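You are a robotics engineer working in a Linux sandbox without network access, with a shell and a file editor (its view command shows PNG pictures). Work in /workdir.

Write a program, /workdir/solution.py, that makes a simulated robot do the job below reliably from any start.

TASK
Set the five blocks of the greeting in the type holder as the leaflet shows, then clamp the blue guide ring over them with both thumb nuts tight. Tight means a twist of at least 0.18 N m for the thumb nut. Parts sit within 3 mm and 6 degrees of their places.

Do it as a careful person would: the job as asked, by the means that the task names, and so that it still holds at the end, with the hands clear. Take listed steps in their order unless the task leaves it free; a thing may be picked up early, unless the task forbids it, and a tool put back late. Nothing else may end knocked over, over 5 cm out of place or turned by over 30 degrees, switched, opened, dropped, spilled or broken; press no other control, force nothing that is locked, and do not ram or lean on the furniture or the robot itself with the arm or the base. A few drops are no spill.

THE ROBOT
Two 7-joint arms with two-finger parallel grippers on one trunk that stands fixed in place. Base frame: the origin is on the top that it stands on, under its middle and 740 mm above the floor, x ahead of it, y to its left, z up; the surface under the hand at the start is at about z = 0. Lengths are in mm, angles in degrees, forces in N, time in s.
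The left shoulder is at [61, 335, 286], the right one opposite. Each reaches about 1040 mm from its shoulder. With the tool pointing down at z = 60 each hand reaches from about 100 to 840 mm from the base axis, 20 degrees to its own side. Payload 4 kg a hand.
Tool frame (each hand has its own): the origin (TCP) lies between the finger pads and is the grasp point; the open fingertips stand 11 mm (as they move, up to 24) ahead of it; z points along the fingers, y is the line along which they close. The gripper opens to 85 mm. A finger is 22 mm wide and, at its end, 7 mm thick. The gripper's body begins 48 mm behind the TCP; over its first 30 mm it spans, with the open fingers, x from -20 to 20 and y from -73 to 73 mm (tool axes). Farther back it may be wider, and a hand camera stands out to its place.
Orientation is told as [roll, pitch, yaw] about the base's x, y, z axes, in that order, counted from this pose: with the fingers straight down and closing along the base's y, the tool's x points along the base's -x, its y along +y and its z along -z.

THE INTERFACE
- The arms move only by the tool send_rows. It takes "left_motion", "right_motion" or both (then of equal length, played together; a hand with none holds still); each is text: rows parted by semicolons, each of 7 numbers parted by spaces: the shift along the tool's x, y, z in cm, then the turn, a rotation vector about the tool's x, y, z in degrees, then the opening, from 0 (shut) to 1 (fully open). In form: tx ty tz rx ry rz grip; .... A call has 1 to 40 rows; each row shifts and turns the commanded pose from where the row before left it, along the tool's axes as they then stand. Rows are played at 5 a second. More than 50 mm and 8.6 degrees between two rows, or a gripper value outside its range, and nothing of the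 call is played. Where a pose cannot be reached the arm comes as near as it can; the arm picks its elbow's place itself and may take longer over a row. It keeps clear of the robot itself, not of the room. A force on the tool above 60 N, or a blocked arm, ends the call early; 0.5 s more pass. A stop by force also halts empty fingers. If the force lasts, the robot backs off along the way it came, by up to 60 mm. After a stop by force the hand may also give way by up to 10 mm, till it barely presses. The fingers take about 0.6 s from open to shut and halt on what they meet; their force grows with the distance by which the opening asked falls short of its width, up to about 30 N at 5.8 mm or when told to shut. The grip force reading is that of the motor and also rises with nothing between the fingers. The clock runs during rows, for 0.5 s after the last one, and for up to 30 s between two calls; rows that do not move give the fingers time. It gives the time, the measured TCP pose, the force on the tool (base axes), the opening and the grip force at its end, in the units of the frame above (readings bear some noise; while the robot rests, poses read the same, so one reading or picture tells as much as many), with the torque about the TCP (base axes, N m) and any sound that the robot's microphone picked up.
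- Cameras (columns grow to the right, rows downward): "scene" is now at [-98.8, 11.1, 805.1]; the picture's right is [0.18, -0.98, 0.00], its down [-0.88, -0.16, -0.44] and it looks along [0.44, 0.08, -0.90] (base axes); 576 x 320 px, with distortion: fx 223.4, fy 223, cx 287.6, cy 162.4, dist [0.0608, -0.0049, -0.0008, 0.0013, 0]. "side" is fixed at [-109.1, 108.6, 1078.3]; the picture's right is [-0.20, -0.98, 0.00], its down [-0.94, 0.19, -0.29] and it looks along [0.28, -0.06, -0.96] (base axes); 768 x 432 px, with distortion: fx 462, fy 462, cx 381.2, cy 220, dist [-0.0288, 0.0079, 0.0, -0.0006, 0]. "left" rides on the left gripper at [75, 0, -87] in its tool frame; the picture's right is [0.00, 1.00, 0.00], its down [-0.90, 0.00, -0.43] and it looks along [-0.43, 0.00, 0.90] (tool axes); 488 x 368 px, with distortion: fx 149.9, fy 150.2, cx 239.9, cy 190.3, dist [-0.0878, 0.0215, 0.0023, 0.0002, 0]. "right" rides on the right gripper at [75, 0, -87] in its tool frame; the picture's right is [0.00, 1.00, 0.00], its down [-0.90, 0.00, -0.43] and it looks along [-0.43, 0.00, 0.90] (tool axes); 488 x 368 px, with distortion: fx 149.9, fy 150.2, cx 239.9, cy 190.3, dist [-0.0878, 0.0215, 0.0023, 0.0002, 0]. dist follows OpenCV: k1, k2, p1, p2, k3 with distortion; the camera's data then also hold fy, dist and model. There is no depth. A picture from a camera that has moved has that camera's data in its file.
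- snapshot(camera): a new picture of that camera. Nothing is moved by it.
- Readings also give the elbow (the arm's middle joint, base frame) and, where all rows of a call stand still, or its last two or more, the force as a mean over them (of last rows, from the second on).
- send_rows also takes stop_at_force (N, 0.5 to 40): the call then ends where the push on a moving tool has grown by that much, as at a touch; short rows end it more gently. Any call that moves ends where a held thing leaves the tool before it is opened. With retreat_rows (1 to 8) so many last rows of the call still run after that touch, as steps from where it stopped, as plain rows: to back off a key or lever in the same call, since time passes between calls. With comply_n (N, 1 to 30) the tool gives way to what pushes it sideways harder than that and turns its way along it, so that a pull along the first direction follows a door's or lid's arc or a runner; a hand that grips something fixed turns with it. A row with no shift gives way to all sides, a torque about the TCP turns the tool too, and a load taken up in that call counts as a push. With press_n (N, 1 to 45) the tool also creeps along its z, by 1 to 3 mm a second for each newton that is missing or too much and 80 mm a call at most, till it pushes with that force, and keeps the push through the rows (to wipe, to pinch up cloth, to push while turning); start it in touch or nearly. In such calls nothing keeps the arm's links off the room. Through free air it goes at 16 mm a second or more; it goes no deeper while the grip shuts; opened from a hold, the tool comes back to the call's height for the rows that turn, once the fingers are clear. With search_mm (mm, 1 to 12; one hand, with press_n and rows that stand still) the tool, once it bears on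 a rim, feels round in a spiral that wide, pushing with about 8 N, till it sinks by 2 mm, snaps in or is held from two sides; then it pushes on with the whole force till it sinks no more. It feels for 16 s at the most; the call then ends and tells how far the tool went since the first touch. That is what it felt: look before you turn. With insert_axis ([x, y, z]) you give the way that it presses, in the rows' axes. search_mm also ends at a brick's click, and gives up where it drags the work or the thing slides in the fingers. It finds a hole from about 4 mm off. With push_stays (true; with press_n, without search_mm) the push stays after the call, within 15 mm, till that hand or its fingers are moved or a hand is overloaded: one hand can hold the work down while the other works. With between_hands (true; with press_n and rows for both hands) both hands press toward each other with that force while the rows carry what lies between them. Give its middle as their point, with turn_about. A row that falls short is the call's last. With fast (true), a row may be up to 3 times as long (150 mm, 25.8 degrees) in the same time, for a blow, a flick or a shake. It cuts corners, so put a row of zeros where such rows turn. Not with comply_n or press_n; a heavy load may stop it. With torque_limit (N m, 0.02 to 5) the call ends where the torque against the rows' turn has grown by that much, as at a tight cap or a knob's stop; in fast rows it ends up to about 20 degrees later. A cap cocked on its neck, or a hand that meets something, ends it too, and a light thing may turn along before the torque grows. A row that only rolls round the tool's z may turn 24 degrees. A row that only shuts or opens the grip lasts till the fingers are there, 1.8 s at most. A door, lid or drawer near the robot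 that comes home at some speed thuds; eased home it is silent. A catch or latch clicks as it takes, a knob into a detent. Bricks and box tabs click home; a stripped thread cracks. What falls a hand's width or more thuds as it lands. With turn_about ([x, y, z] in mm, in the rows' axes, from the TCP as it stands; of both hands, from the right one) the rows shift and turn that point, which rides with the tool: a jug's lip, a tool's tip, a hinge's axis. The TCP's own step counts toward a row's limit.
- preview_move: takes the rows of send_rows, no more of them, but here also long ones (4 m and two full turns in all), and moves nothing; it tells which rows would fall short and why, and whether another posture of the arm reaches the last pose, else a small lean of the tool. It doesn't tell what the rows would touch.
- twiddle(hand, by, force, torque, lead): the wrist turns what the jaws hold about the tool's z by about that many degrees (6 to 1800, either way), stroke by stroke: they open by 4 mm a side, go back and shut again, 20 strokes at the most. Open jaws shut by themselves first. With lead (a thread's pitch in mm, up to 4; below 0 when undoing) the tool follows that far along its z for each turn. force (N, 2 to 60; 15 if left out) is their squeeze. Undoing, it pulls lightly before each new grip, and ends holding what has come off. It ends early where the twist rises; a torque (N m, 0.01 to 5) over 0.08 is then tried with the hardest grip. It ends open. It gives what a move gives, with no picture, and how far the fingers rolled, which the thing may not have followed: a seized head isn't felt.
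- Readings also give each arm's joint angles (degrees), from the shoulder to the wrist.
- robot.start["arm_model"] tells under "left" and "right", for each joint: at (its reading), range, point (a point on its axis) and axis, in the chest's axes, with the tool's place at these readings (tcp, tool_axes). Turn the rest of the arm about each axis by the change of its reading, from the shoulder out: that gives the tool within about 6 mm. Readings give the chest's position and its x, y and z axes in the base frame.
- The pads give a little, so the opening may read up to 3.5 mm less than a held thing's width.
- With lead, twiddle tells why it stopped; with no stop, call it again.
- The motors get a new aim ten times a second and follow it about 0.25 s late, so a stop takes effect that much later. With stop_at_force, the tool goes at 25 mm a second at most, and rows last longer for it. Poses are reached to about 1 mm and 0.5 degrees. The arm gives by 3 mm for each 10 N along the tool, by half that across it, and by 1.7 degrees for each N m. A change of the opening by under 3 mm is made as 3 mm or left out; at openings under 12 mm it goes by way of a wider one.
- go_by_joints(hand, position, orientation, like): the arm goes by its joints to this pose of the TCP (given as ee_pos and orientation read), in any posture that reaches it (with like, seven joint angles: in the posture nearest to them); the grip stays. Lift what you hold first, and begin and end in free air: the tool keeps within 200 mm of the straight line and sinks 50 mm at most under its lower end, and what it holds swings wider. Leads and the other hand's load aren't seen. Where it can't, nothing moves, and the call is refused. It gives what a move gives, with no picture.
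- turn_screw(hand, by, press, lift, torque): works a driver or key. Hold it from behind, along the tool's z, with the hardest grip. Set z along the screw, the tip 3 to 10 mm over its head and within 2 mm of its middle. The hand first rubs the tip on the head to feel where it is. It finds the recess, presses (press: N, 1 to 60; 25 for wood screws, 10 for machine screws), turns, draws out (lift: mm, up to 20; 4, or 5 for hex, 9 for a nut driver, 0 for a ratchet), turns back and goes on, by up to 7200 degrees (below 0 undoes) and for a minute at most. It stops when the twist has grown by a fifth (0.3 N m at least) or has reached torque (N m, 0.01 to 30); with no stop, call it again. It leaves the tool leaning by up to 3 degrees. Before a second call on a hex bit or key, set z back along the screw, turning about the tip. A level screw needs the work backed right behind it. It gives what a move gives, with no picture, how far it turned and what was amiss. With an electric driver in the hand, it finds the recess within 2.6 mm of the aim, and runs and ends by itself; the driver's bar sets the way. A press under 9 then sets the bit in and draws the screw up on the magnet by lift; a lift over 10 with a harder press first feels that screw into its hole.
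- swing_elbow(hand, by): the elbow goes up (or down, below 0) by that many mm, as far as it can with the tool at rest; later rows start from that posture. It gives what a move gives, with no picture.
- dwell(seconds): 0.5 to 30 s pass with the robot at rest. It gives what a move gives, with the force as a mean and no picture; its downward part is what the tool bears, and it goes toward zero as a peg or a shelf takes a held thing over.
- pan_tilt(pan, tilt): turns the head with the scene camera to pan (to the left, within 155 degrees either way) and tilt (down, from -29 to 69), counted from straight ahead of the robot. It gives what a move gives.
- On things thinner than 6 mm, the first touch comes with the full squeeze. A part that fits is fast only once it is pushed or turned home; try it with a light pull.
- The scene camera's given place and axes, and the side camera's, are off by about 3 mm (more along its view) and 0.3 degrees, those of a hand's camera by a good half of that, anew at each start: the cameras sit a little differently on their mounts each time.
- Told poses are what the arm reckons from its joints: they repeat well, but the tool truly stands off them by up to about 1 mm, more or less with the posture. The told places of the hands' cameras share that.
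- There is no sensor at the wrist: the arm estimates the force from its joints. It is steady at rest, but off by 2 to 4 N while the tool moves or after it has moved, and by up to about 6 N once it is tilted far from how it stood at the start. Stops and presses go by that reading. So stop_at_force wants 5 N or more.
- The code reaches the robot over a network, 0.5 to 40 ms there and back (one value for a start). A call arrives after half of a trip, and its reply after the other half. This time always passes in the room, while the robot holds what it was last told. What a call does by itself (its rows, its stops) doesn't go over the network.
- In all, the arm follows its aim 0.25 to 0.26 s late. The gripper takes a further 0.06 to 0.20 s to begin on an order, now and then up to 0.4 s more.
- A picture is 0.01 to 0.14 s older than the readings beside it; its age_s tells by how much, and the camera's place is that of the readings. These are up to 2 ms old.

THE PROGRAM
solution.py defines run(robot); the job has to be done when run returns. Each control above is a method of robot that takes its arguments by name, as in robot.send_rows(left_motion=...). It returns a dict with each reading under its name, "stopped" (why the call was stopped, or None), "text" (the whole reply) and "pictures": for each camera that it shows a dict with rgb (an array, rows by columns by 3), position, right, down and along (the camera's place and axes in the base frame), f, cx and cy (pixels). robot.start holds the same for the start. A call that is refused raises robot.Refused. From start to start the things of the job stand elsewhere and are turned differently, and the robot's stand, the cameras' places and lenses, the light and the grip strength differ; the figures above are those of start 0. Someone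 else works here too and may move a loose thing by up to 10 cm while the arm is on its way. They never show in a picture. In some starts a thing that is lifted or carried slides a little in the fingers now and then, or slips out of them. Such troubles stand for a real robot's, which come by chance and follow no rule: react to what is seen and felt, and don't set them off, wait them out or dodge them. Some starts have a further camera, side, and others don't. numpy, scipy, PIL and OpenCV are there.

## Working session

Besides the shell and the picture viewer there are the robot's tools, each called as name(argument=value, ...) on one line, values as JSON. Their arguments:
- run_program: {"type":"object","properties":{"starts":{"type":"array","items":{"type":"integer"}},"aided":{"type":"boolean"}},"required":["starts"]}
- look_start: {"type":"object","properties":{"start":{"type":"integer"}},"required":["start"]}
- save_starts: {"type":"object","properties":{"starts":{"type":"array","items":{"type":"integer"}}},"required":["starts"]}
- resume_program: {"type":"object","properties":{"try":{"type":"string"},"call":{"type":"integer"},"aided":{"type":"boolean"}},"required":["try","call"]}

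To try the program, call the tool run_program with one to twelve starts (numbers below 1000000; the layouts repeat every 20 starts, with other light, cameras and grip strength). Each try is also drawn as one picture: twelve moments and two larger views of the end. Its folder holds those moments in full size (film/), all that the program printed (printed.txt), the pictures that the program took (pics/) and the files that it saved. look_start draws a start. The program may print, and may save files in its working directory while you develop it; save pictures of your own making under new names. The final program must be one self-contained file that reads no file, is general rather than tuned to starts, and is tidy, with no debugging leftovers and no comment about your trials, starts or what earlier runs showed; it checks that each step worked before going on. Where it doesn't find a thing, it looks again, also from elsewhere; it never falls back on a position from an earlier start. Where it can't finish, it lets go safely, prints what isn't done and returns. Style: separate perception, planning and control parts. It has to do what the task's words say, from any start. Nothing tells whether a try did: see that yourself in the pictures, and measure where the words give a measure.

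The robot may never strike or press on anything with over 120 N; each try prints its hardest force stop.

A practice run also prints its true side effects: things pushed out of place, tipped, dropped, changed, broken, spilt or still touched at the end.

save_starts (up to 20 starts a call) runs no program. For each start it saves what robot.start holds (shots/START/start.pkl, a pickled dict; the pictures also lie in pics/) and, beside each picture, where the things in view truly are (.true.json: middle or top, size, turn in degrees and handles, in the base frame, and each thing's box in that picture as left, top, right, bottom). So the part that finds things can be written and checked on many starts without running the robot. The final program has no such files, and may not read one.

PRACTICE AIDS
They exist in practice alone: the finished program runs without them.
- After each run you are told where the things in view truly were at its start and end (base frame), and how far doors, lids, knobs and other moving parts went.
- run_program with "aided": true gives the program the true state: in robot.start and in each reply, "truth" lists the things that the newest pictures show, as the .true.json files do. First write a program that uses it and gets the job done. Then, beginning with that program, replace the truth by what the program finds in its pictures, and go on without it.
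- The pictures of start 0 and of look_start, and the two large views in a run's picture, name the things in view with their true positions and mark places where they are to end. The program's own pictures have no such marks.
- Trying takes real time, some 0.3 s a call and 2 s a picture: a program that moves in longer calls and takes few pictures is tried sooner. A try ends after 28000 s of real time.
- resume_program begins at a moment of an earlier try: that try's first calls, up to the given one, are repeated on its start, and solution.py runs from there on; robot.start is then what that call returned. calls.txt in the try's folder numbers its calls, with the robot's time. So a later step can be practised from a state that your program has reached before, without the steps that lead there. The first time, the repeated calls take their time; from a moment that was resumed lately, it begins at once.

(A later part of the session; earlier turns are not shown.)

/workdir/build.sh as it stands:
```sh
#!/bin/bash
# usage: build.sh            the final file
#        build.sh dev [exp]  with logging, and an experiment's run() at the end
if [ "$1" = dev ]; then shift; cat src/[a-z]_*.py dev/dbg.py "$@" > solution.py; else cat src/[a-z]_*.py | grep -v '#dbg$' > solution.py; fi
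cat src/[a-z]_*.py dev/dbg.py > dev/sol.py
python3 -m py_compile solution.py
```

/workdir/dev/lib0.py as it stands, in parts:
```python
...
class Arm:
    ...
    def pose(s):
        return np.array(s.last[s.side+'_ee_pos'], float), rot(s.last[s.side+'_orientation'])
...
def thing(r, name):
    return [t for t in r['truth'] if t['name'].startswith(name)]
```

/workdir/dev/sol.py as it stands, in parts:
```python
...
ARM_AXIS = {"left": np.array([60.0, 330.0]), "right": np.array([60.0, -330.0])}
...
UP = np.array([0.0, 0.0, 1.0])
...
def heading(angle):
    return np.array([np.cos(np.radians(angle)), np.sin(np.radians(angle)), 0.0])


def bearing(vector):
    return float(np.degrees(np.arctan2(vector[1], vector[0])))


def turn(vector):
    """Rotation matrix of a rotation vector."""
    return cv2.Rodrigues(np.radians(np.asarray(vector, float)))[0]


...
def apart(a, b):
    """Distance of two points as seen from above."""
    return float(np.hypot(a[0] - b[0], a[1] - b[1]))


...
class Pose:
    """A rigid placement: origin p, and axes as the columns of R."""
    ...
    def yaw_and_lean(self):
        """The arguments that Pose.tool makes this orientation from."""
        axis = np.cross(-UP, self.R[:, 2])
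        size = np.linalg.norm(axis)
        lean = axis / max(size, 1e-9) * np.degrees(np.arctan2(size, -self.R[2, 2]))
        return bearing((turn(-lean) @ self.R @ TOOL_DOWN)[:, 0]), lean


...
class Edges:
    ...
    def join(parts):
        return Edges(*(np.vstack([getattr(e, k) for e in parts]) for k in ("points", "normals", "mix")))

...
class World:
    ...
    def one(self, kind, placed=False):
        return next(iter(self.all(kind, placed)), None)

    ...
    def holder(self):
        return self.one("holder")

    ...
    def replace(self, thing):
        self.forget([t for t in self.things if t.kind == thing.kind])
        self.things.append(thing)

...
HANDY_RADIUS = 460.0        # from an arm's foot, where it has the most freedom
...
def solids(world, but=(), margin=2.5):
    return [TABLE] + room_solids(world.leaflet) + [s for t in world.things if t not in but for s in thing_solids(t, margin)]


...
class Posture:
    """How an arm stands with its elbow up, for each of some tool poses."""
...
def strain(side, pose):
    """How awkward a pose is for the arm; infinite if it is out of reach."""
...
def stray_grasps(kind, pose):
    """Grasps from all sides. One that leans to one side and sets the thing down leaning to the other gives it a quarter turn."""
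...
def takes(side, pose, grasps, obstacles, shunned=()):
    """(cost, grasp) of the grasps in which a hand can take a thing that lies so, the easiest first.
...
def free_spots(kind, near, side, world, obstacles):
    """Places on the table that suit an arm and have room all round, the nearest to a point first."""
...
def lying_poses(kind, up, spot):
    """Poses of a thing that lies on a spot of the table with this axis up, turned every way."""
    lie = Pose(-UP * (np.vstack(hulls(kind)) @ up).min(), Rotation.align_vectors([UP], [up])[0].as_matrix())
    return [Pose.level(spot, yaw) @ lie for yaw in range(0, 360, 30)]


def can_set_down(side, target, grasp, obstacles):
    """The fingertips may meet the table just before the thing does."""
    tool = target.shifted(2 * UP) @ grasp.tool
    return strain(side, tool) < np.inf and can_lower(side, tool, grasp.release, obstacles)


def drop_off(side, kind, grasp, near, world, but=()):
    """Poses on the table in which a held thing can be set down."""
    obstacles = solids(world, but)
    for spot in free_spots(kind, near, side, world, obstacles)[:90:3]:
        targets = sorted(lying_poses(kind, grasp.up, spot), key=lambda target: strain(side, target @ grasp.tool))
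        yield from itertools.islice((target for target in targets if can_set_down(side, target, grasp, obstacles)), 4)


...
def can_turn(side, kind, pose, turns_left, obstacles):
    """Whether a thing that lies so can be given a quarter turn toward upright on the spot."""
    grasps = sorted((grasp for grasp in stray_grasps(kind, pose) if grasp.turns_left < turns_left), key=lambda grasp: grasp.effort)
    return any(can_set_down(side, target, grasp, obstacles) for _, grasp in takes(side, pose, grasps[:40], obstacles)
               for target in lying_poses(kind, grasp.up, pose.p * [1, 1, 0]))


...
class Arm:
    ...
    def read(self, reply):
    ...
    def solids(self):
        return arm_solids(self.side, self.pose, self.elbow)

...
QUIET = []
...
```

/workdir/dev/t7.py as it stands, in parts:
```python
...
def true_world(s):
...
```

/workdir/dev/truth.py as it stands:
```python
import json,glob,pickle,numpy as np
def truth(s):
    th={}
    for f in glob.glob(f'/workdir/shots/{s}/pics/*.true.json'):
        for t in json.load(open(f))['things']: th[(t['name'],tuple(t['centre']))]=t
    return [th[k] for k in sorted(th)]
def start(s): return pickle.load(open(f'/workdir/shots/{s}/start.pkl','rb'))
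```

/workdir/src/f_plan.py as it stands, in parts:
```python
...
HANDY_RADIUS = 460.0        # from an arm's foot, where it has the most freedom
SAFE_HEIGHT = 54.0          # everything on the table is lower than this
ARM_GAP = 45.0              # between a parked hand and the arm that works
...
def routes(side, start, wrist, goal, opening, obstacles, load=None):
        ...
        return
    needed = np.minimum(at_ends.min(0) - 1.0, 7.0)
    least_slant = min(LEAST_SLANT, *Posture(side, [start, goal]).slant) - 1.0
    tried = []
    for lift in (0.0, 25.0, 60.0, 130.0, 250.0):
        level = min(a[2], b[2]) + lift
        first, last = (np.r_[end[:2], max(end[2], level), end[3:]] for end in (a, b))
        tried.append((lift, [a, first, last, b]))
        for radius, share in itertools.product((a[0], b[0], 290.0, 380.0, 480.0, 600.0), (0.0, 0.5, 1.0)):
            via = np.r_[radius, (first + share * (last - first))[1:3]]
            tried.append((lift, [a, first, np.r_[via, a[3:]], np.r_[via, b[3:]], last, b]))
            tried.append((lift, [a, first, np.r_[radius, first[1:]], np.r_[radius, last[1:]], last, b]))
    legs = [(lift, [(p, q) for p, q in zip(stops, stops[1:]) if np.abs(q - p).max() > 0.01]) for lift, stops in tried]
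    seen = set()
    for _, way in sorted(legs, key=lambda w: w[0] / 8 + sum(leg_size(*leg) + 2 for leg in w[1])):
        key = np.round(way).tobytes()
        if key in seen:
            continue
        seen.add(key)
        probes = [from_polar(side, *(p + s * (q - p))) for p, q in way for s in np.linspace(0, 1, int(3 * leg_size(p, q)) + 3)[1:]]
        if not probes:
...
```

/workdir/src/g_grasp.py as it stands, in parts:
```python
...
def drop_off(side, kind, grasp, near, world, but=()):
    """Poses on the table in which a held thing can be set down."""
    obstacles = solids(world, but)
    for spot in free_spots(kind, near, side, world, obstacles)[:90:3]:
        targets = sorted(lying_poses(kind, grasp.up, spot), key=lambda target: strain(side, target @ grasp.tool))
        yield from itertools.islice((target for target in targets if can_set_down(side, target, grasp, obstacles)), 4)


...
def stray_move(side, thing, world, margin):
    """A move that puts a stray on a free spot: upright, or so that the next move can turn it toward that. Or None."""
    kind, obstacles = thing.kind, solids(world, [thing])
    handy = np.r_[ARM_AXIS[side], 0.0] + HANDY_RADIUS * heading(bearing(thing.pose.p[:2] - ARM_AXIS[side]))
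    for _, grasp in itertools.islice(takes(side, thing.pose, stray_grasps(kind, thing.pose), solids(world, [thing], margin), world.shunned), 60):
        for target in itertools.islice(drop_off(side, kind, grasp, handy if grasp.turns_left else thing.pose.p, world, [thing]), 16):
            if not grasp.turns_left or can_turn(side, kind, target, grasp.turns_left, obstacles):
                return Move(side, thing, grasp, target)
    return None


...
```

```bash
cd /workdir && python3 - <<'E'
def sub(path, old, new):
    s=open(path).read(); assert s.count(old)==1, (path, old, s.count(old)); open(path,'w').write(s.replace(old,new))
sub('src/f_plan.py', '''        for radius, share in itertools.product((a[0], b[0], 290.0, 380.0, 480.0, 600.0), (0.0, 0.5, 1.0)):
            via = np.r_[radius, (first + share * (last - first))[1:3]]
            tried.append((lift, [a, first, np.r_[via, a[3:]], np.r_[via, b[3:]], last, b]))
            tried.append((lift, [a, first, np.r_[radius, first[1:]], np.r_[radius, last[1:]], last, b]))
''', '''        for radius in (a[0], b[0], 290.0, 380.0, 480.0, 600.0):
            tried.append((lift, [a, first, np.r_[radius, first[1:]], np.r_[radius, last[1:]], last, b]))
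            for shares in ((0, 0), (0.5, 0.5), (1, 1), (0, 1), (1, 0)):
                via = np.r_[radius, first[1:3] + (last - first)[1:3] * shares]
                tried.append((lift, [a, first, np.r_[via, a[3:]], np.r_[via, b[3:]], last, b]))
''')
E
./build.sh dev; sed 's/home=from_polar.*/home=next(parking_poses(side,arms[side].aim,0,w,ob))/' dev/t27.py > dev/t28.py; timeout 500 python3 dev/t28.py 14 11 | cut -c1-600; sleep 60; wc -l /tmp/t20.txt; grep NONE /tmp/t20.txt
```

```text
14 left idle at [  -7. -709.  470.] 14 []
14 right idle at [204. -27. 470.] 20 ['heart c-65 False->True [337.  63.]', 'heart c-65 False->True [337.  63.]', 'heart c-65 False->True [337.  63.]', 'heart c-65 False->True [337.  63.]']
11 left idle at [253.   3. 470.] 27 ['ring c11 True->True [100.  53.]', 'ring c11 True->True [100.  53.]', 'ring c11 True->True [100.  53.]', 'ring c11 True->True [100.  53.]', 'rest c11 True->True [100.  53.]', 'rest c11 True->True [100.  53.]', 'rest c11 True->True [100.  53.]', 'rest c11 True->True [100.  53.]']
11 right idle at [ -7. 709. 470.] 15 []
60 /tmp/t20.txt
14 a      z 9.0 tilt  90 at holder [-66.  59.]: NONE t156.8
 4 ring   z21.0 tilt   0 at holder [0. 2.]: NONE t0.6
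```

```bash
cd /workdir && cat > dev/t29.py <<'E'
from t7 import *
QUIET.append(1)
w=true_world(14); th=w.one('a'); th.astray=True
for yaw in (0,30,60,90,120,150,200,250,300):
  for tv in ((0,90,0),):
    th.pose=Pose(w.holder.pose((-66,59,9)),turn(UP*yaw)@turn(tv))
    for side in ('right',):
        t0=time.time()
        obstacles=solids(w,[th])
        tk=list(itertools.islice(takes(side,th.pose,stray_grasps('a',th.pose),solids(w,[th],2.5)),60))
        handy = np.r_[ARM_AXIS[side], 0.0] + HANDY_RADIUS * heading(bearing(th.pose.p[:2] - ARM_AXIS[side]))
        res=[]
        for _,g in tk[:6]:
            d=list(itertools.islice(drop_off(side,'a',g,handy if g.turns_left else th.pose.p,w,[th]),16))
            res.append((g.turns_left,int(np.linalg.norm((th.pose@g.tool).yaw_and_lean()[1])),len(d),sum(can_turn(side,'a',t,g.turns_left,obstacles) for t in d[:4]) if g.turns_left else '-'))
        print(yaw,side,th.pose.p.round(),len(tk),res,handy.round(),'t%.1f'%(time.time()-t0),flush=True)
E
timeout 550 python3 dev/t29.py
```

```text
0 right [ 150. -523.    9.] 22 [(1, 30, 16, 0), (1, 30, 16, 0), (1, 30, 16, 0), (1, 30, 16, 0), (1, 14, 16, 0), (1, 45, 16, 0)] [ 255. -747.    0.] t3.7
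30 right [ 150. -523.    9.] 34 [(1, 14, 16, 0), (1, 14, 16, 0), (1, 30, 16, 0), (1, 14, 16, 0), (1, 14, 16, 0), (1, 14, 16, 0)] [ 255. -747.    0.] t3.4
60 right [ 150. -523.    9.] 50 [(1, 14, 16, 0), (1, 14, 16, 0), (1, 14, 16, 0), (1, 30, 16, 0), (1, 30, 16, 0), (1, 30, 16, 0)] [ 255. -747.    0.] t3.4
90 right [ 150. -523.    9.] 21 [(1, 30, 16, 0), (1, 30, 16, 0), (1, 45, 16, 0), (1, 14, 16, 0), (1, 30, 16, 0), (1, 14, 16, 0)] [ 255. -747.    0.] t3.4
120 right [ 150. -523.    9.] 37 [(1, 14, 16, 0), (1, 14, 16, 0), (1, 14, 16, 0), (1, 14, 16, 0), (1, 14, 16, 0), (1, 45, 16, 0)] [ 255. -747.    0.] t2.6
150 right [ 150. -523.    9.] 54 [(1, 14, 16, 0), (1, 14, 16, 0), (1, 14, 16, 0), (1, 14, 16, 0), (1, 14, 16, 0), (1, 14, 16, 0)] [ 255. -747.    0.] t2.6
200 right [ 150. -523.    9.] 25 [(0, 45, 13, '-'), (0, 45, 13, '-'), (0, 45, 13, '-'), (0, 45, 13, '-'), (0, 30, 4, '-'), (0, 30, 4, '-')] [ 255. -747.    0.] t1.3
250 right [ 150. -523.    9.] 42 [(1, 14, 16, 0), (1, 14, 16, 0), (1, 14, 16, 0), (1, 14, 16, 0), (1, 14, 16, 0), (1, 30, 16, 0)] [ 255. -747.    0.] t3.7
300 right [ 150. -523.    9.] 37 [(1, 14, 16, 0), (1, 14, 16, 0), (1, 30, 16, 0), (1, 30, 16, 0), (1, 14, 16, 0), (1, 30, 16, 0)] [ 255. -747.    0.] t3.7
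```

```bash
cd /workdir && cat > dev/t30.py <<'E'
from t7 import *
QUIET.append(1)
w=true_world(14); th=w.one('a'); th.astray=True
th.pose=Pose(w.holder.pose((-66,59,9)),turn(UP*60)@turn((0,90,0)))
side='right'; obstacles=solids(w,[th])
tk=list(itertools.islice(takes(side,th.pose,stray_grasps('a',th.pose),solids(w,[th],2.5)),60))
g=tk[0][1]
handy = np.r_[ARM_AXIS[side], 0.0] + HANDY_RADIUS * heading(bearing(th.pose.p[:2] - ARM_AXIS[side]))
for spot in free_spots('a',handy,side,w,obstacles)[:90:6]:
    P=lying_poses('a',g.up,spot)
    print(spot,'r%.0f'%apart(spot,ARM_AXIS[side]),''.join('S' if can_set_down(side,t,g,obstacles) else '.' for t in P),''.join('T' if can_turn(side,'a',t,1,obstacles) else '.' for t in P),np.argsort([strain(side,t@g.tool) for t in P])[:4],flush=True)
E
timeout 550 python3 dev/t30.py
```

```text
[ 280. -680.    0.] r413 SSSSSSS.SSSS ............ [1 2 0 3]
[ 260. -640.    0.] r369 SSSSSSS.SSSS ............ [1 2 0 3]
[ 360. -680.    0.] r461 SSSSSSSSSSSS TTT...TTTTTT [1 2 0 3]
[ 340. -640.    0.] r418 SSSSSSS..SSS ............ [1 2 0 3]
[ 300. -600.    0.] r361 SSSSSSS..SSS ............ [1 2 0 3]
[ 400. -660.    0.] r474 SSSSSSSSSSSS TTTT..TTTTTT [2 1 3 0]
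[ 400. -640.    0.] r460 SSSSSSSSSSSS TTTT..TTTTTT [2 1 3 0]
[ 300. -580.    0.] r347 SSSSSSS..SSS ............ [1 2 0 3]
[ 400. -600.    0.] r434 SSSSSSSS.SSS TTTT...TTTTT [2 1 3 0]
[ 460. -680.    0.] r532 SSSSSSSS.SSS TTTT..TTTTTT [2 1 3 0]
[ 380. -560.    0.] r394 SSSSSSS..SSS ............ [2 1 3 0]
[ 280. -580.    0.] r333 SSSSSSS..SSS ............ [1 2 0 3]
[ 440. -580.    0.] r455 SSSSSSSS.SSS TTTT...TTTTT [2 1 3 0]
[ 360. -520.    0.] r355 SSSSSSS..SSS ............ [2 1 3 0]
[ 460. -580.    0.] r472 SSSSSSSS.SSS TTTT...TTTTT [2 1 3 0]
```

```bash
cd /workdir && cat > dev/t31.py <<'E'
from t7 import *
QUIET.append(1)
w=true_world(14); th=w.one('a'); th.astray=True
side='right'
for R in (300,360,413,460,560):
  print('radius',R)
  spot=np.r_[ARM_AXIS[side],0]+R*heading(-20)
  for yaw in range(0,360,30):
    out=''
    for lean in (-60,-45,-30,30,45,60):
        tool=Pose.tool(spot+UP*25,yaw-20)@Pose(R=turn((0,lean,0)))
        A=Posture(side,[tool]); r,b,t=np.ravel(A.wrist_angles)
        out+=' | %s s%3.0f st%3.0f r%4.0f b%3.0f t%4.0f'%('ok' if strain(side,tool)<np.inf else '--',A.slant[0],A.stretch[0],r,b,t)
    print('%3d'%yaw,out)
E
timeout 550 python3 dev/t31.py
```

```text
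radius 300
  0  | -- s149 st111 r  -0 b156 t 180 | -- s117 st 91 r-180 b178 t   0 | -- s 52 st145 r-180 b 66 t   0 | -- s 47 st455 r   0 b 58 t 180 | -- s 58 st521 r   0 b 76 t-180 | -- s 69 st578 r   0 b 94 t 180
 30  | -- s 82 st184 r-115 b 72 t  63 | -- s 65 st161 r-133 b 69 t  48 | -- s 44 st183 r-144 b 45 t  24 | -- s 46 st441 r  12 b 55 t-170 | -- s 56 st503 r  13 b 73 t-171 | -- s 67 st559 r  14 b 90 t-172
 60  | ok s 62 st305 r -75 b 55 t  18 | ok s 51 st272 r -86 b 43 t  15 | -- s 40 st260 r -93 b 30 t   4 | -- s 44 st401 r  26 b 47 t-162 | -- s 53 st453 r  27 b 63 t-167 | -- s 64 st504 r  28 b 79 t-169
 90  | ok s 61 st416 r -46 b 64 t  -5 | ok s 50 st374 r -48 b 50 t  -9 | ok s 41 st338 r -49 b 36 t -17 | -- s 41 st338 r  49 b 36 t-163 | -- s 50 st374 r  48 b 50 t-171 | -- s 61 st416 r  46 b 64 t-175
120  | ok s 64 st504 r -28 b 79 t -11 | ok s 53 st453 r -27 b 63 t -13 | ok s 44 st401 r -26 b 47 t -18 | -- s 40 st260 r  93 b 30 t 176 | -- s 51 st272 r  86 b 43 t 165 | -- s 62 st305 r  75 b 55 t 162
150  | ok s 67 st559 r -14 b 90 t  -8 | ok s 56 st503 r -13 b 73 t  -9 | ok s 46 st441 r -12 b 55 t -10 | -- s 44 st183 r 144 b 45 t 156 | -- s 65 st161 r 133 b 69 t 132 | -- s 82 st184 r 115 b 72 t 117
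180  | ok s 69 st578 r  -0 b 94 t   0 | ok s 58 st521 r  -0 b 76 t   0 | ok s 47 st455 r  -0 b 58 t  -0 | -- s 52 st145 r 180 b 66 t 180 | -- s117 st 91 r 180 b178 t 180 | -- s149 st111 r   0 b156 t   0
210  | ok s 67 st559 r  14 b 90 t   8 | ok s 56 st503 r  13 b 73 t   9 | ok s 46 st441 r  12 b 55 t  10 | -- s 44 st183 r-144 b 45 t-156 | -- s 65 st161 r-133 b 69 t-132 | -- s 82 st184 r-115 b 72 t-117
240  | ok s 64 st504 r  28 b 79 t  11 | ok s 53 st453 r  27 b 63 t  13 | ok s 44 st401 r  26 b 47 t  18 | -- s 40 st260 r -93 b 30 t-176 | -- s 51 st272 r -86 b 43 t-165 | -- s 62 st305 r -75 b 55 t-162
270  | ok s 61 st416 r  46 b 64 t   5 | ok s 50 st374 r  48 b 50 t   9 | ok s 41 st338 r  49 b 36 t  17 | -- s 41 st338 r -49 b 36 t 163 | -- s 50 st374 r -48 b 50 t 171 | -- s 61 st416 r -46 b 64 t 175
300  | ok s 62 st305 r  75 b 55 t -18 | ok s 51 st272 r  86 b 43 t -15 | -- s 40 st260 r  93 b 30 t  -4 | -- s 44 st401 r -26 b 47 t 162 | -- s 53 st453 r -27 b 63 t 167 | -- s 64 st504 r -28 b 79 t 169
330  | -- s 82 st184 r 115 b 72 t -63 | -- s 65 st161 r 133 b 69 t -48 | -- s 44 st183 r 144 b 45 t -24 | -- s 46 st441 r -12 b 55 t 170 | -- s 56 st503 r -13 b 73 t 171 | -- s 67 st559 r -14 b 90 t 172
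radius 360
  0  | -- s105 st141 r 180 b151 t  -0 | -- s 70 st147 r 180 b 99 t  -0 | -- s 42 st205 r-180 b 44 t   0 | -- s 52 st515 r  -0 b 66 t-180 | -- s 62 st580 r  -0 b 86 t-180 | -- s 74 st637 r   0 b105 t-180
 30  | -- s 73 st214 r-120 b 77 t  44 | -- s 56 st207 r-134 b 62 t  28 | -- s 41 st239 r-138 b 35 t   9 | -- s 50 st500 r  12 b 63 t-167 | -- s 61 st562 r  13 b 82 t-168 | -- s 72 st616 r  15 b100 t-169
 60  | ok s 61 st341 r -79 b 58 t   9 | ok s 50 st317 r -84 b 45 t   2 | ok s 41 st313 r -83 b 30 t -14 | -- s 47 st458 r  25 b 54 t-157 | -- s 57 st508 r  28 b 70 t-161 | -- s 67 st556 r  30 b 86 t-163
 90  | ok s 62 st461 r -48 b 69 t -12 | ok s 52 st423 r -47 b 55 t -17 | ok s 44 st392 r -45 b 41 t -27 | -- s 44 st392 r  45 b 41 t-153 | -- s 52 st423 r  47 b 55 t-163 | -- s 62 st461 r  48 b 69 t-168
120  | ok s 67 st556 r -30 b 86 t -17 | ok s 57 st508 r -28 b 70 t -19 | ok s 47 st458 r -25 b 54 t -23 | -- s 41 st313 r  83 b 30 t-166 | -- s 50 st317 r  84 b 45 t 178 | -- s 61 st341 r  79 b 58 t 171
150  | ok s 72 st616 r -15 b100 t -11 | ok s 61 st562 r -13 b 82 t -12 | ok s 50 st500 r -12 b 63 t -13 | -- s 41 st239 r 138 b 35 t 171 | -- s 56 st207 r 134 b 62 t 152 | -- s 73 st214 r 120 b 77 t 136
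180  | ok s 74 st637 r  -0 b105 t  -0 | ok s 62 st580 r  -0 b 86 t  -0 | ok s 52 st515 r  -0 b 66 t  -0 | -- s 42 st205 r 180 b 44 t 180 | -- s 70 st147 r 180 b 99 t 180 | -- s105 st141 r 180 b151 t 180
210  | ok s 72 st616 r  15 b100 t  11 | ok s 61 st562 r  13 b 82 t  12 | ok s 50 st500 r  12 b 63 t  13 | -- s 41 st239 r-138 b 35 t-171 | -- s 56 st207 r-134 b 62 t-152 | -- s 73 st214 r-120 b 77 t-136
240  | ok s 67 st556 r  30 b 86 t  17 | ok s 57 st508 r  28 b 70 t  19 | ok s 47 st458 r  25 b 54 t  23 | -- s 41 st313 r -83 b 30 t 166 | -- s 50 st317 r -84 b 45 t-178 | -- s 61 st341 r -79 b 58 t-171
270  | ok s 62 st461 r  48 b 69 t  12 | ok s 52 st423 r  47 b 55 t  17 | ok s 44 st392 r  45 b 41 t  27 | -- s 44 st392 r -45 b 41 t 153 | -- s 52 st423 r -47 b 55 t 163 | -- s 62 st461 r -48 b 69 t 168
300  | ok s 61 st341 r  79 b 58 t  -9 | ok s 50 st317 r  84 b 45 t  -2 | ok s 41 st313 r  83 b 30 t  14 | -- s 47 st458 r -25 b 54 t 157 | -- s 57 st508 r -28 b 70 t 161 | -- s 67 st556 r -30 b 86 t 163
330  | -- s 73 st214 r 120 b 77 t -44 | -- s 56 st207 r 134 b 62 t -28 | -- s 41 st239 r 138 b 35 t  -9 | -- s 50 st500 r -12 b 63 t 167 | -- s 61 st562 r -13 b 82 t 168 | -- s 72 st616 r -15 b100 t 169
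radius 413
  0  | -- s 83 st180 r 180 b120 t  -0 | -- s 57 st199 r 180 b 75 t  -0 | -- s 40 st258 r 180 b 33 t   0 | -- s 56 st568 r  -0 b 74 t-180 | -- s 68 st633 r   0 b 95 t 180 | -- s 81 st689 r  -0 b117 t 180
 30  | -- s 67 st249 r-125 b 76 t  29 | -- s 52 st252 r-134 b 54 t  15 | -- s 40 st290 r-130 b 28 t  -5 | -- s 55 st553 r  11 b 70 t-165 | -- s 66 st614 r  14 b 90 t-166 | -- s 78 st667 r  17 b110 t-165
 60  | ok s 60 st378 r -81 b 60 t   1 | ok s 50 st360 r -82 b 46 t  -9 | ok s 42 st361 r -73 b 31 t -29 | -- s 51 st508 r  24 b 60 t-152 | -- s 60 st557 r  28 b 76 t-156 | -- s 71 st604 r  31 b 93 t-158
 90  | ok s 64 st504 r -49 b 73 t -19 | ok s 54 st469 r -47 b 59 t -24 | ok s 46 st441 r -41 b 45 t -35 | ok s 46 st441 r  41 b 45 t-145 | -- s 54 st469 r  47 b 59 t-156 | -- s 64 st504 r  49 b 73 t-161
120  | ok s 71 st604 r -31 b 93 t -22 | ok s 60 st557 r -28 b 76 t -24 | ok s 51 st508 r -24 b 60 t -28 | ok s 42 st361 r  73 b 31 t-151 | -- s 50 st360 r  82 b 46 t-171 | -- s 60 st378 r  81 b 60 t 179
150  | ok s 78 st667 r -17 b110 t -15 | ok s 66 st614 r -14 b 90 t -14 | ok s 55 st553 r -11 b 70 t -15 | -- s 40 st290 r 130 b 28 t-175 | -- s 52 st252 r 134 b 54 t 165 | -- s 67 st249 r 125 b 76 t 151
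180  | -- s 81 st689 r  -0 b117 t   0 | ok s 68 st633 r  -0 b 95 t  -0 | ok s 56 st568 r  -0 b 74 t  -0 | -- s 40 st258 r 180 b 33 t 180 | -- s 57 st199 r 180 b 75 t 180 | -- s 83 st180 r 180 b120 t 180
210  | ok s 78 st667 r  17 b110 t  15 | ok s 66 st614 r  14 b 90 t  14 | ok s 55 st553 r  11 b 70 t  15 | -- s 40 st290 r-130 b 28 t 175 | -- s 52 st252 r-134 b 54 t-165 | -- s 67 st249 r-125 b 76 t-151
240  | ok s 71 st604 r  31 b 93 t  22 | ok s 60 st557 r  28 b 76 t  24 | ok s 51 st508 r  24 b 60 t  28 | ok s 42 st361 r -73 b 31 t 151 | -- s 50 st360 r -82 b 46 t 171 | -- s 60 st378 r -81 b 60 t-179
270  | ok s 64 st504 r  49 b 73 t  19 | ok s 54 st469 r  47 b 59 t  24 | ok s 46 st441 r  41 b 45 t  35 | ok s 46 st441 r -41 b 45 t 145 | -- s 54 st469 r -47 b 59 t 156 | -- s 64 st504 r -49 b 73 t 161
300  | ok s 60 st378 r  81 b 60 t  -1 | ok s 50 st360 r  82 b 46 t   9 | ok s 42 st361 r  73 b 31 t  29 | -- s 51 st508 r -24 b 60 t 152 | -- s 60 st557 r -28 b 76 t 156 | -- s 71 st604 r -31 b 93 t 158
330  | -- s 67 st249 r 125 b 76 t -29 | -- s 52 st252 r 134 b 54 t -15 | -- s 40 st290 r 130 b 28 t   5 | -- s 55 st553 r -11 b 70 t 165 | -- s 66 st614 r -14 b 90 t 166 | -- s 78 st667 r -17 b110 t 165
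radius 460
  0  | -- s 72 st219 r-180 b102 t   0 | -- s 52 st245 r-180 b 62 t   0 | -- s 41 st305 r-180 b 24 t  -0 | -- s 61 st615 r   0 b 82 t-180 | -- s 74 st680 r   0 b105 t 180 | -- s 98 st736 r   0 b142 t-180
 30  | -- s 64 st285 r-127 b 72 t  19 | -- s 50 st295 r-132 b 49 t   6 | -- s 41 st335 r-120 b 23 t -18 | -- s 59 st599 r  11 b 77 t-163 | -- s 71 st660 r  14 b 99 t-163 | -- s 86 st713 r  19 b122 t-160
 60  | ok s 61 st414 r -81 b 61 t  -7 | ok s 51 st401 r -79 b 46 t -18 | ok s 44 st405 r -66 b 33 t -40 | ok s 55 st554 r  23 b 65 t-148 | ok s 64 st602 r  28 b 82 t-152 | -- s 75 st647 r  33 b 99 t-152
 90  | ok s 66 st543 r -50 b 76 t -25 | ok s 57 st511 r -46 b 63 t -31 | ok s 49 st485 r -39 b 49 t -41 | ok s 49 st485 r  39 b 49 t-139 | ok s 57 st511 r  46 b 63 t-149 | -- s 66 st543 r  50 b 76 t-155
120  | ok s 75 st647 r -33 b 99 t -28 | ok s 64 st602 r -28 b 82 t -28 | ok s 55 st554 r -23 b 65 t -32 | ok s 44 st405 r  66 b 33 t-140 | -- s 51 st401 r  79 b 46 t-162 | -- s 61 st414 r  81 b 61 t-173
150  | -- s 86 st713 r -19 b122 t -20 | ok s 71 st660 r -14 b 99 t -17 | ok s 59 st599 r -11 b 77 t -17 | -- s 41 st335 r 120 b 23 t-162 | -- s 50 st295 r 132 b 49 t 174 | -- s 64 st285 r 127 b 72 t 161
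180  | -- s 98 st736 r  -0 b142 t  -0 | ok s 74 st680 r  -0 b105 t  -0 | ok s 61 st615 r  -0 b 82 t  -0 | -- s 41 st305 r 180 b 24 t 180 | -- s 52 st245 r 180 b 62 t 180 | -- s 72 st219 r 180 b102 t 180
210  | -- s 86 st713 r  19 b122 t  20 | ok s 71 st660 r  14 b 99 t  17 | ok s 59 st599 r  11 b 77 t  17 | -- s 41 st335 r-120 b 23 t 162 | -- s 50 st295 r-132 b 49 t-174 | -- s 64 st285 r-127 b 72 t-161
240  | ok s 75 st647 r  33 b 99 t  28 | ok s 64 st602 r  28 b 82 t  28 | ok s 55 st554 r  23 b 65 t  32 | ok s 44 st405 r -66 b 33 t 140 | -- s 51 st401 r -79 b 46 t 162 | -- s 61 st414 r -81 b 61 t 173
270  | ok s 66 st543 r  50 b 76 t  25 | ok s 57 st511 r  46 b 63 t  31 | ok s 49 st485 r  39 b 49 t  41 | ok s 49 st485 r -39 b 49 t 139 | ok s 57 st511 r -46 b 63 t 149 | -- s 66 st543 r -50 b 76 t 155
300  | ok s 61 st414 r  81 b 61 t   7 | ok s 51 st401 r  79 b 46 t  18 | ok s 44 st405 r  66 b 33 t  40 | ok s 55 st554 r -23 b 65 t 148 | ok s 64 st602 r -28 b 82 t 152 | -- s 75 st647 r -33 b 99 t 152
330  | -- s 64 st285 r 127 b 72 t -19 | -- s 50 st295 r 132 b 49 t  -6 | -- s 41 st335 r 120 b 23 t  18 | -- s 59 st599 r -11 b 77 t 163 | -- s 71 st660 r -14 b 99 t 163 | -- s 86 st713 r -19 b122 t 160
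radius 560
  0  | -- s 62 st311 r-180 b 75 t  -0 | -- s 50 st344 r 180 b 41 t   0 | -- s 44 st405 r 180 b  9 t   0 | -- s 78 st715 r   0 b105 t 180 | -- s 93 st780 r   0 b140 t-180 | -- s 97 st835 r   0 b180 t-180
 30  | -- s 60 st370 r-129 b 61 t   2 | -- s 51 st389 r-124 b 38 t -13 | ok s 46 st433 r -88 b 19 t -56 | -- s 74 st698 r  12 b 97 t-158 | -- s 93 st759 r  21 b132 t-152 | -- s 98 st810 r  32 b156 t-149
 60  | ok s 63 st497 r -80 b 62 t -23 | ok s 56 st491 r -71 b 48 t -37 | ok s 51 st501 r -52 b 38 t -62 | ok s 66 st651 r  22 b 80 t-140 | ok s 78 st697 r  30 b 99 t-140 | -- s 98 st739 r  45 b125 t-127
 90  | ok s 73 st630 r -52 b 84 t -39 | ok s 65 st603 r -44 b 71 t -44 | ok s 58 st581 r -34 b 60 t -53 | ok s 58 st581 r  34 b 60 t-127 | ok s 65 st603 r  44 b 71 t-136 | ok s 73 st630 r  52 b 84 t-141
120  | -- s 98 st739 r -45 b125 t -53 | ok s 78 st697 r -30 b 99 t -40 | ok s 66 st651 r -22 b 80 t -40 | ok s 51 st501 r  52 b 38 t-118 | ok s 56 st491 r  71 b 48 t-143 | -- s 63 st497 r  80 b 62 t-157
150  | -- s 98 st810 r -32 b156 t -31 | -- s 93 st759 r -21 b132 t -28 | ok s 74 st698 r -12 b 97 t -22 | ok s 46 st433 r  88 b 19 t-124 | -- s 51 st389 r 124 b 38 t-167 | -- s 60 st370 r 129 b 61 t 178
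180  | -- s 97 st835 r  -0 b180 t   0 | -- s 93 st780 r  -0 b140 t  -0 | ok s 78 st715 r  -0 b105 t  -0 | -- s 44 st405 r 180 b  9 t-180 | -- s 50 st344 r 180 b 41 t 180 | -- s 62 st311 r 180 b 75 t 180
210  | -- s 98 st810 r  32 b156 t  31 | -- s 93 st759 r  21 b132 t  28 | ok s 74 st698 r  12 b 97 t  22 | ok s 46 st433 r -88 b 19 t 124 | -- s 51 st389 r-124 b 38 t 167 | -- s 60 st370 r-129 b 61 t-178
240  | -- s 98 st739 r  45 b125 t  53 | ok s 78 st697 r  30 b 99 t  40 | ok s 66 st651 r  22 b 80 t  40 | ok s 51 st501 r -52 b 38 t 118 | ok s 56 st491 r -71 b 48 t 143 | -- s 63 st497 r -80 b 62 t 157
270  | ok s 73 st630 r  52 b 84 t  39 | ok s 65 st603 r  44 b 71 t  44 | ok s 58 st581 r  34 b 60 t  53 | ok s 58 st581 r -34 b 60 t 127 | ok s 65 st603 r -44 b 71 t 136 | ok s 73 st630 r -52 b 84 t 141
300  | ok s 63 st497 r  80 b 62 t  23 | ok s 56 st491 r  71 b 48 t  37 | ok s 51 st501 r  52 b 38 t  62 | ok s 66 st651 r -22 b 80 t 140 | ok s 78 st697 r -30 b 99 t 140 | -- s 98 st739 r -45 b125 t 127
330  | -- s 60 st370 r 129 b 61 t  -2 | -- s 51 st389 r 124 b 38 t  13 | ok s 46 st433 r  88 b 19 t  56 | -- s 74 st698 r -12 b 97 t 158 | -- s 93 st759 r -21 b132 t 152 | -- s 98 st810 r -32 b156 t 149
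```

```bash
cd /workdir && python3 - <<'E'
def sub(path, old, new):
    s=open(path).read(); assert s.count(old)==1, (path, old, s.count(old)); open(path,'w').write(s.replace(old,new))
sub('src/g_grasp.py', '''    """Poses on the table in which a held thing can be set down."""
    obstacles = solids(world, but)
    for spot in free_spots(kind, near, side, world, obstacles)[:90:3]:
''', '''    """Poses on the table in which a held thing can be set down. One that has to be turned further goes far enough out for that."""
    obstacles = solids(world, but)
    spots = free_spots(kind, near, side, world, obstacles)
    for spot in sorted(spots, key=lambda spot: grasp.turns_left > 0 and apart(spot, ARM_AXIS[side]) < TURNING_RADIUS)[:90:3]:
''')
sub('src/g_grasp.py', '''    handy = np.r_[ARM_AXIS[side], 0.0] + HANDY_RADIUS * heading(bearing(thing.pose.p[:2] - ARM_AXIS[side]))
''', '')
sub('src/g_grasp.py', "handy if grasp.turns_left else thing.pose.p, world", "thing.pose.p, world")
sub('src/f_plan.py', '''SAFE_HEIGHT = 54.0 ''', '''TURNING_RADIUS = 490.0      # from there on the hand can lean far to both sides
SAFE_HEIGHT = 54.0 ''')
E
./build.sh dev; (timeout 560 python3 dev/t20.py 1 80 > /tmp/t20b.txt 2>&1 &); timeout 560 python3 dev/t20.py 0 60 > /tmp/t20.txt 2>&1; sleep 20; wc -l /tmp/t20*.txt; grep -h NONE /tmp/t20*.txt; awk '{print $NF}' /tmp/t20*.txt | sed 's/t//' | sort -rn | head -5; cat /tmp/t20*.txt | awk '{print gsub(/\[[lr] w/,"")}' | sort | uniq -c
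```

```text
  60 /tmp/t20.txt
  30 /tmp/t20b.txt
  90 total
 4 ring   z21.0 tilt   0 at holder [0. 2.]: NONE t0.5
7.3
3.8
2.4
2.1
1.7
      1 0
     52 1
     32 2
      5 3
```

```bash
cd /workdir && sleep 300; wc -l /tmp/t20b.txt; tail -3 /tmp/t20b.txt | cut -c1-200; grep NONE /tmp/t20b.txt; ps aux | grep -c "t20.py"
```

```text
46 /tmp/t20b.txt
11 ring   z33.6 tilt   3 at holder [14.  9.]: [l w11 gap5 3>0 left0 e0.4 d176] t0.1
 8 lovely z36.0 tilt  90 at holder [-10.  -8.]: [r w54 gap6 0>0 left1 e0.9 d113] [r w54 gap6 30>59 left0 e2.3 d0] t0.6
13 nut    z12.9 tilt  90 at holder [157. -88.]: [r w25 gap5 30>59 left0 e2.3 d6] t0.3
3
```

```bash
cd /workdir && pkill -f t20.py; cp -r src backup/src_$(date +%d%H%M); ./build.sh dev
```

```text
(no output)
```

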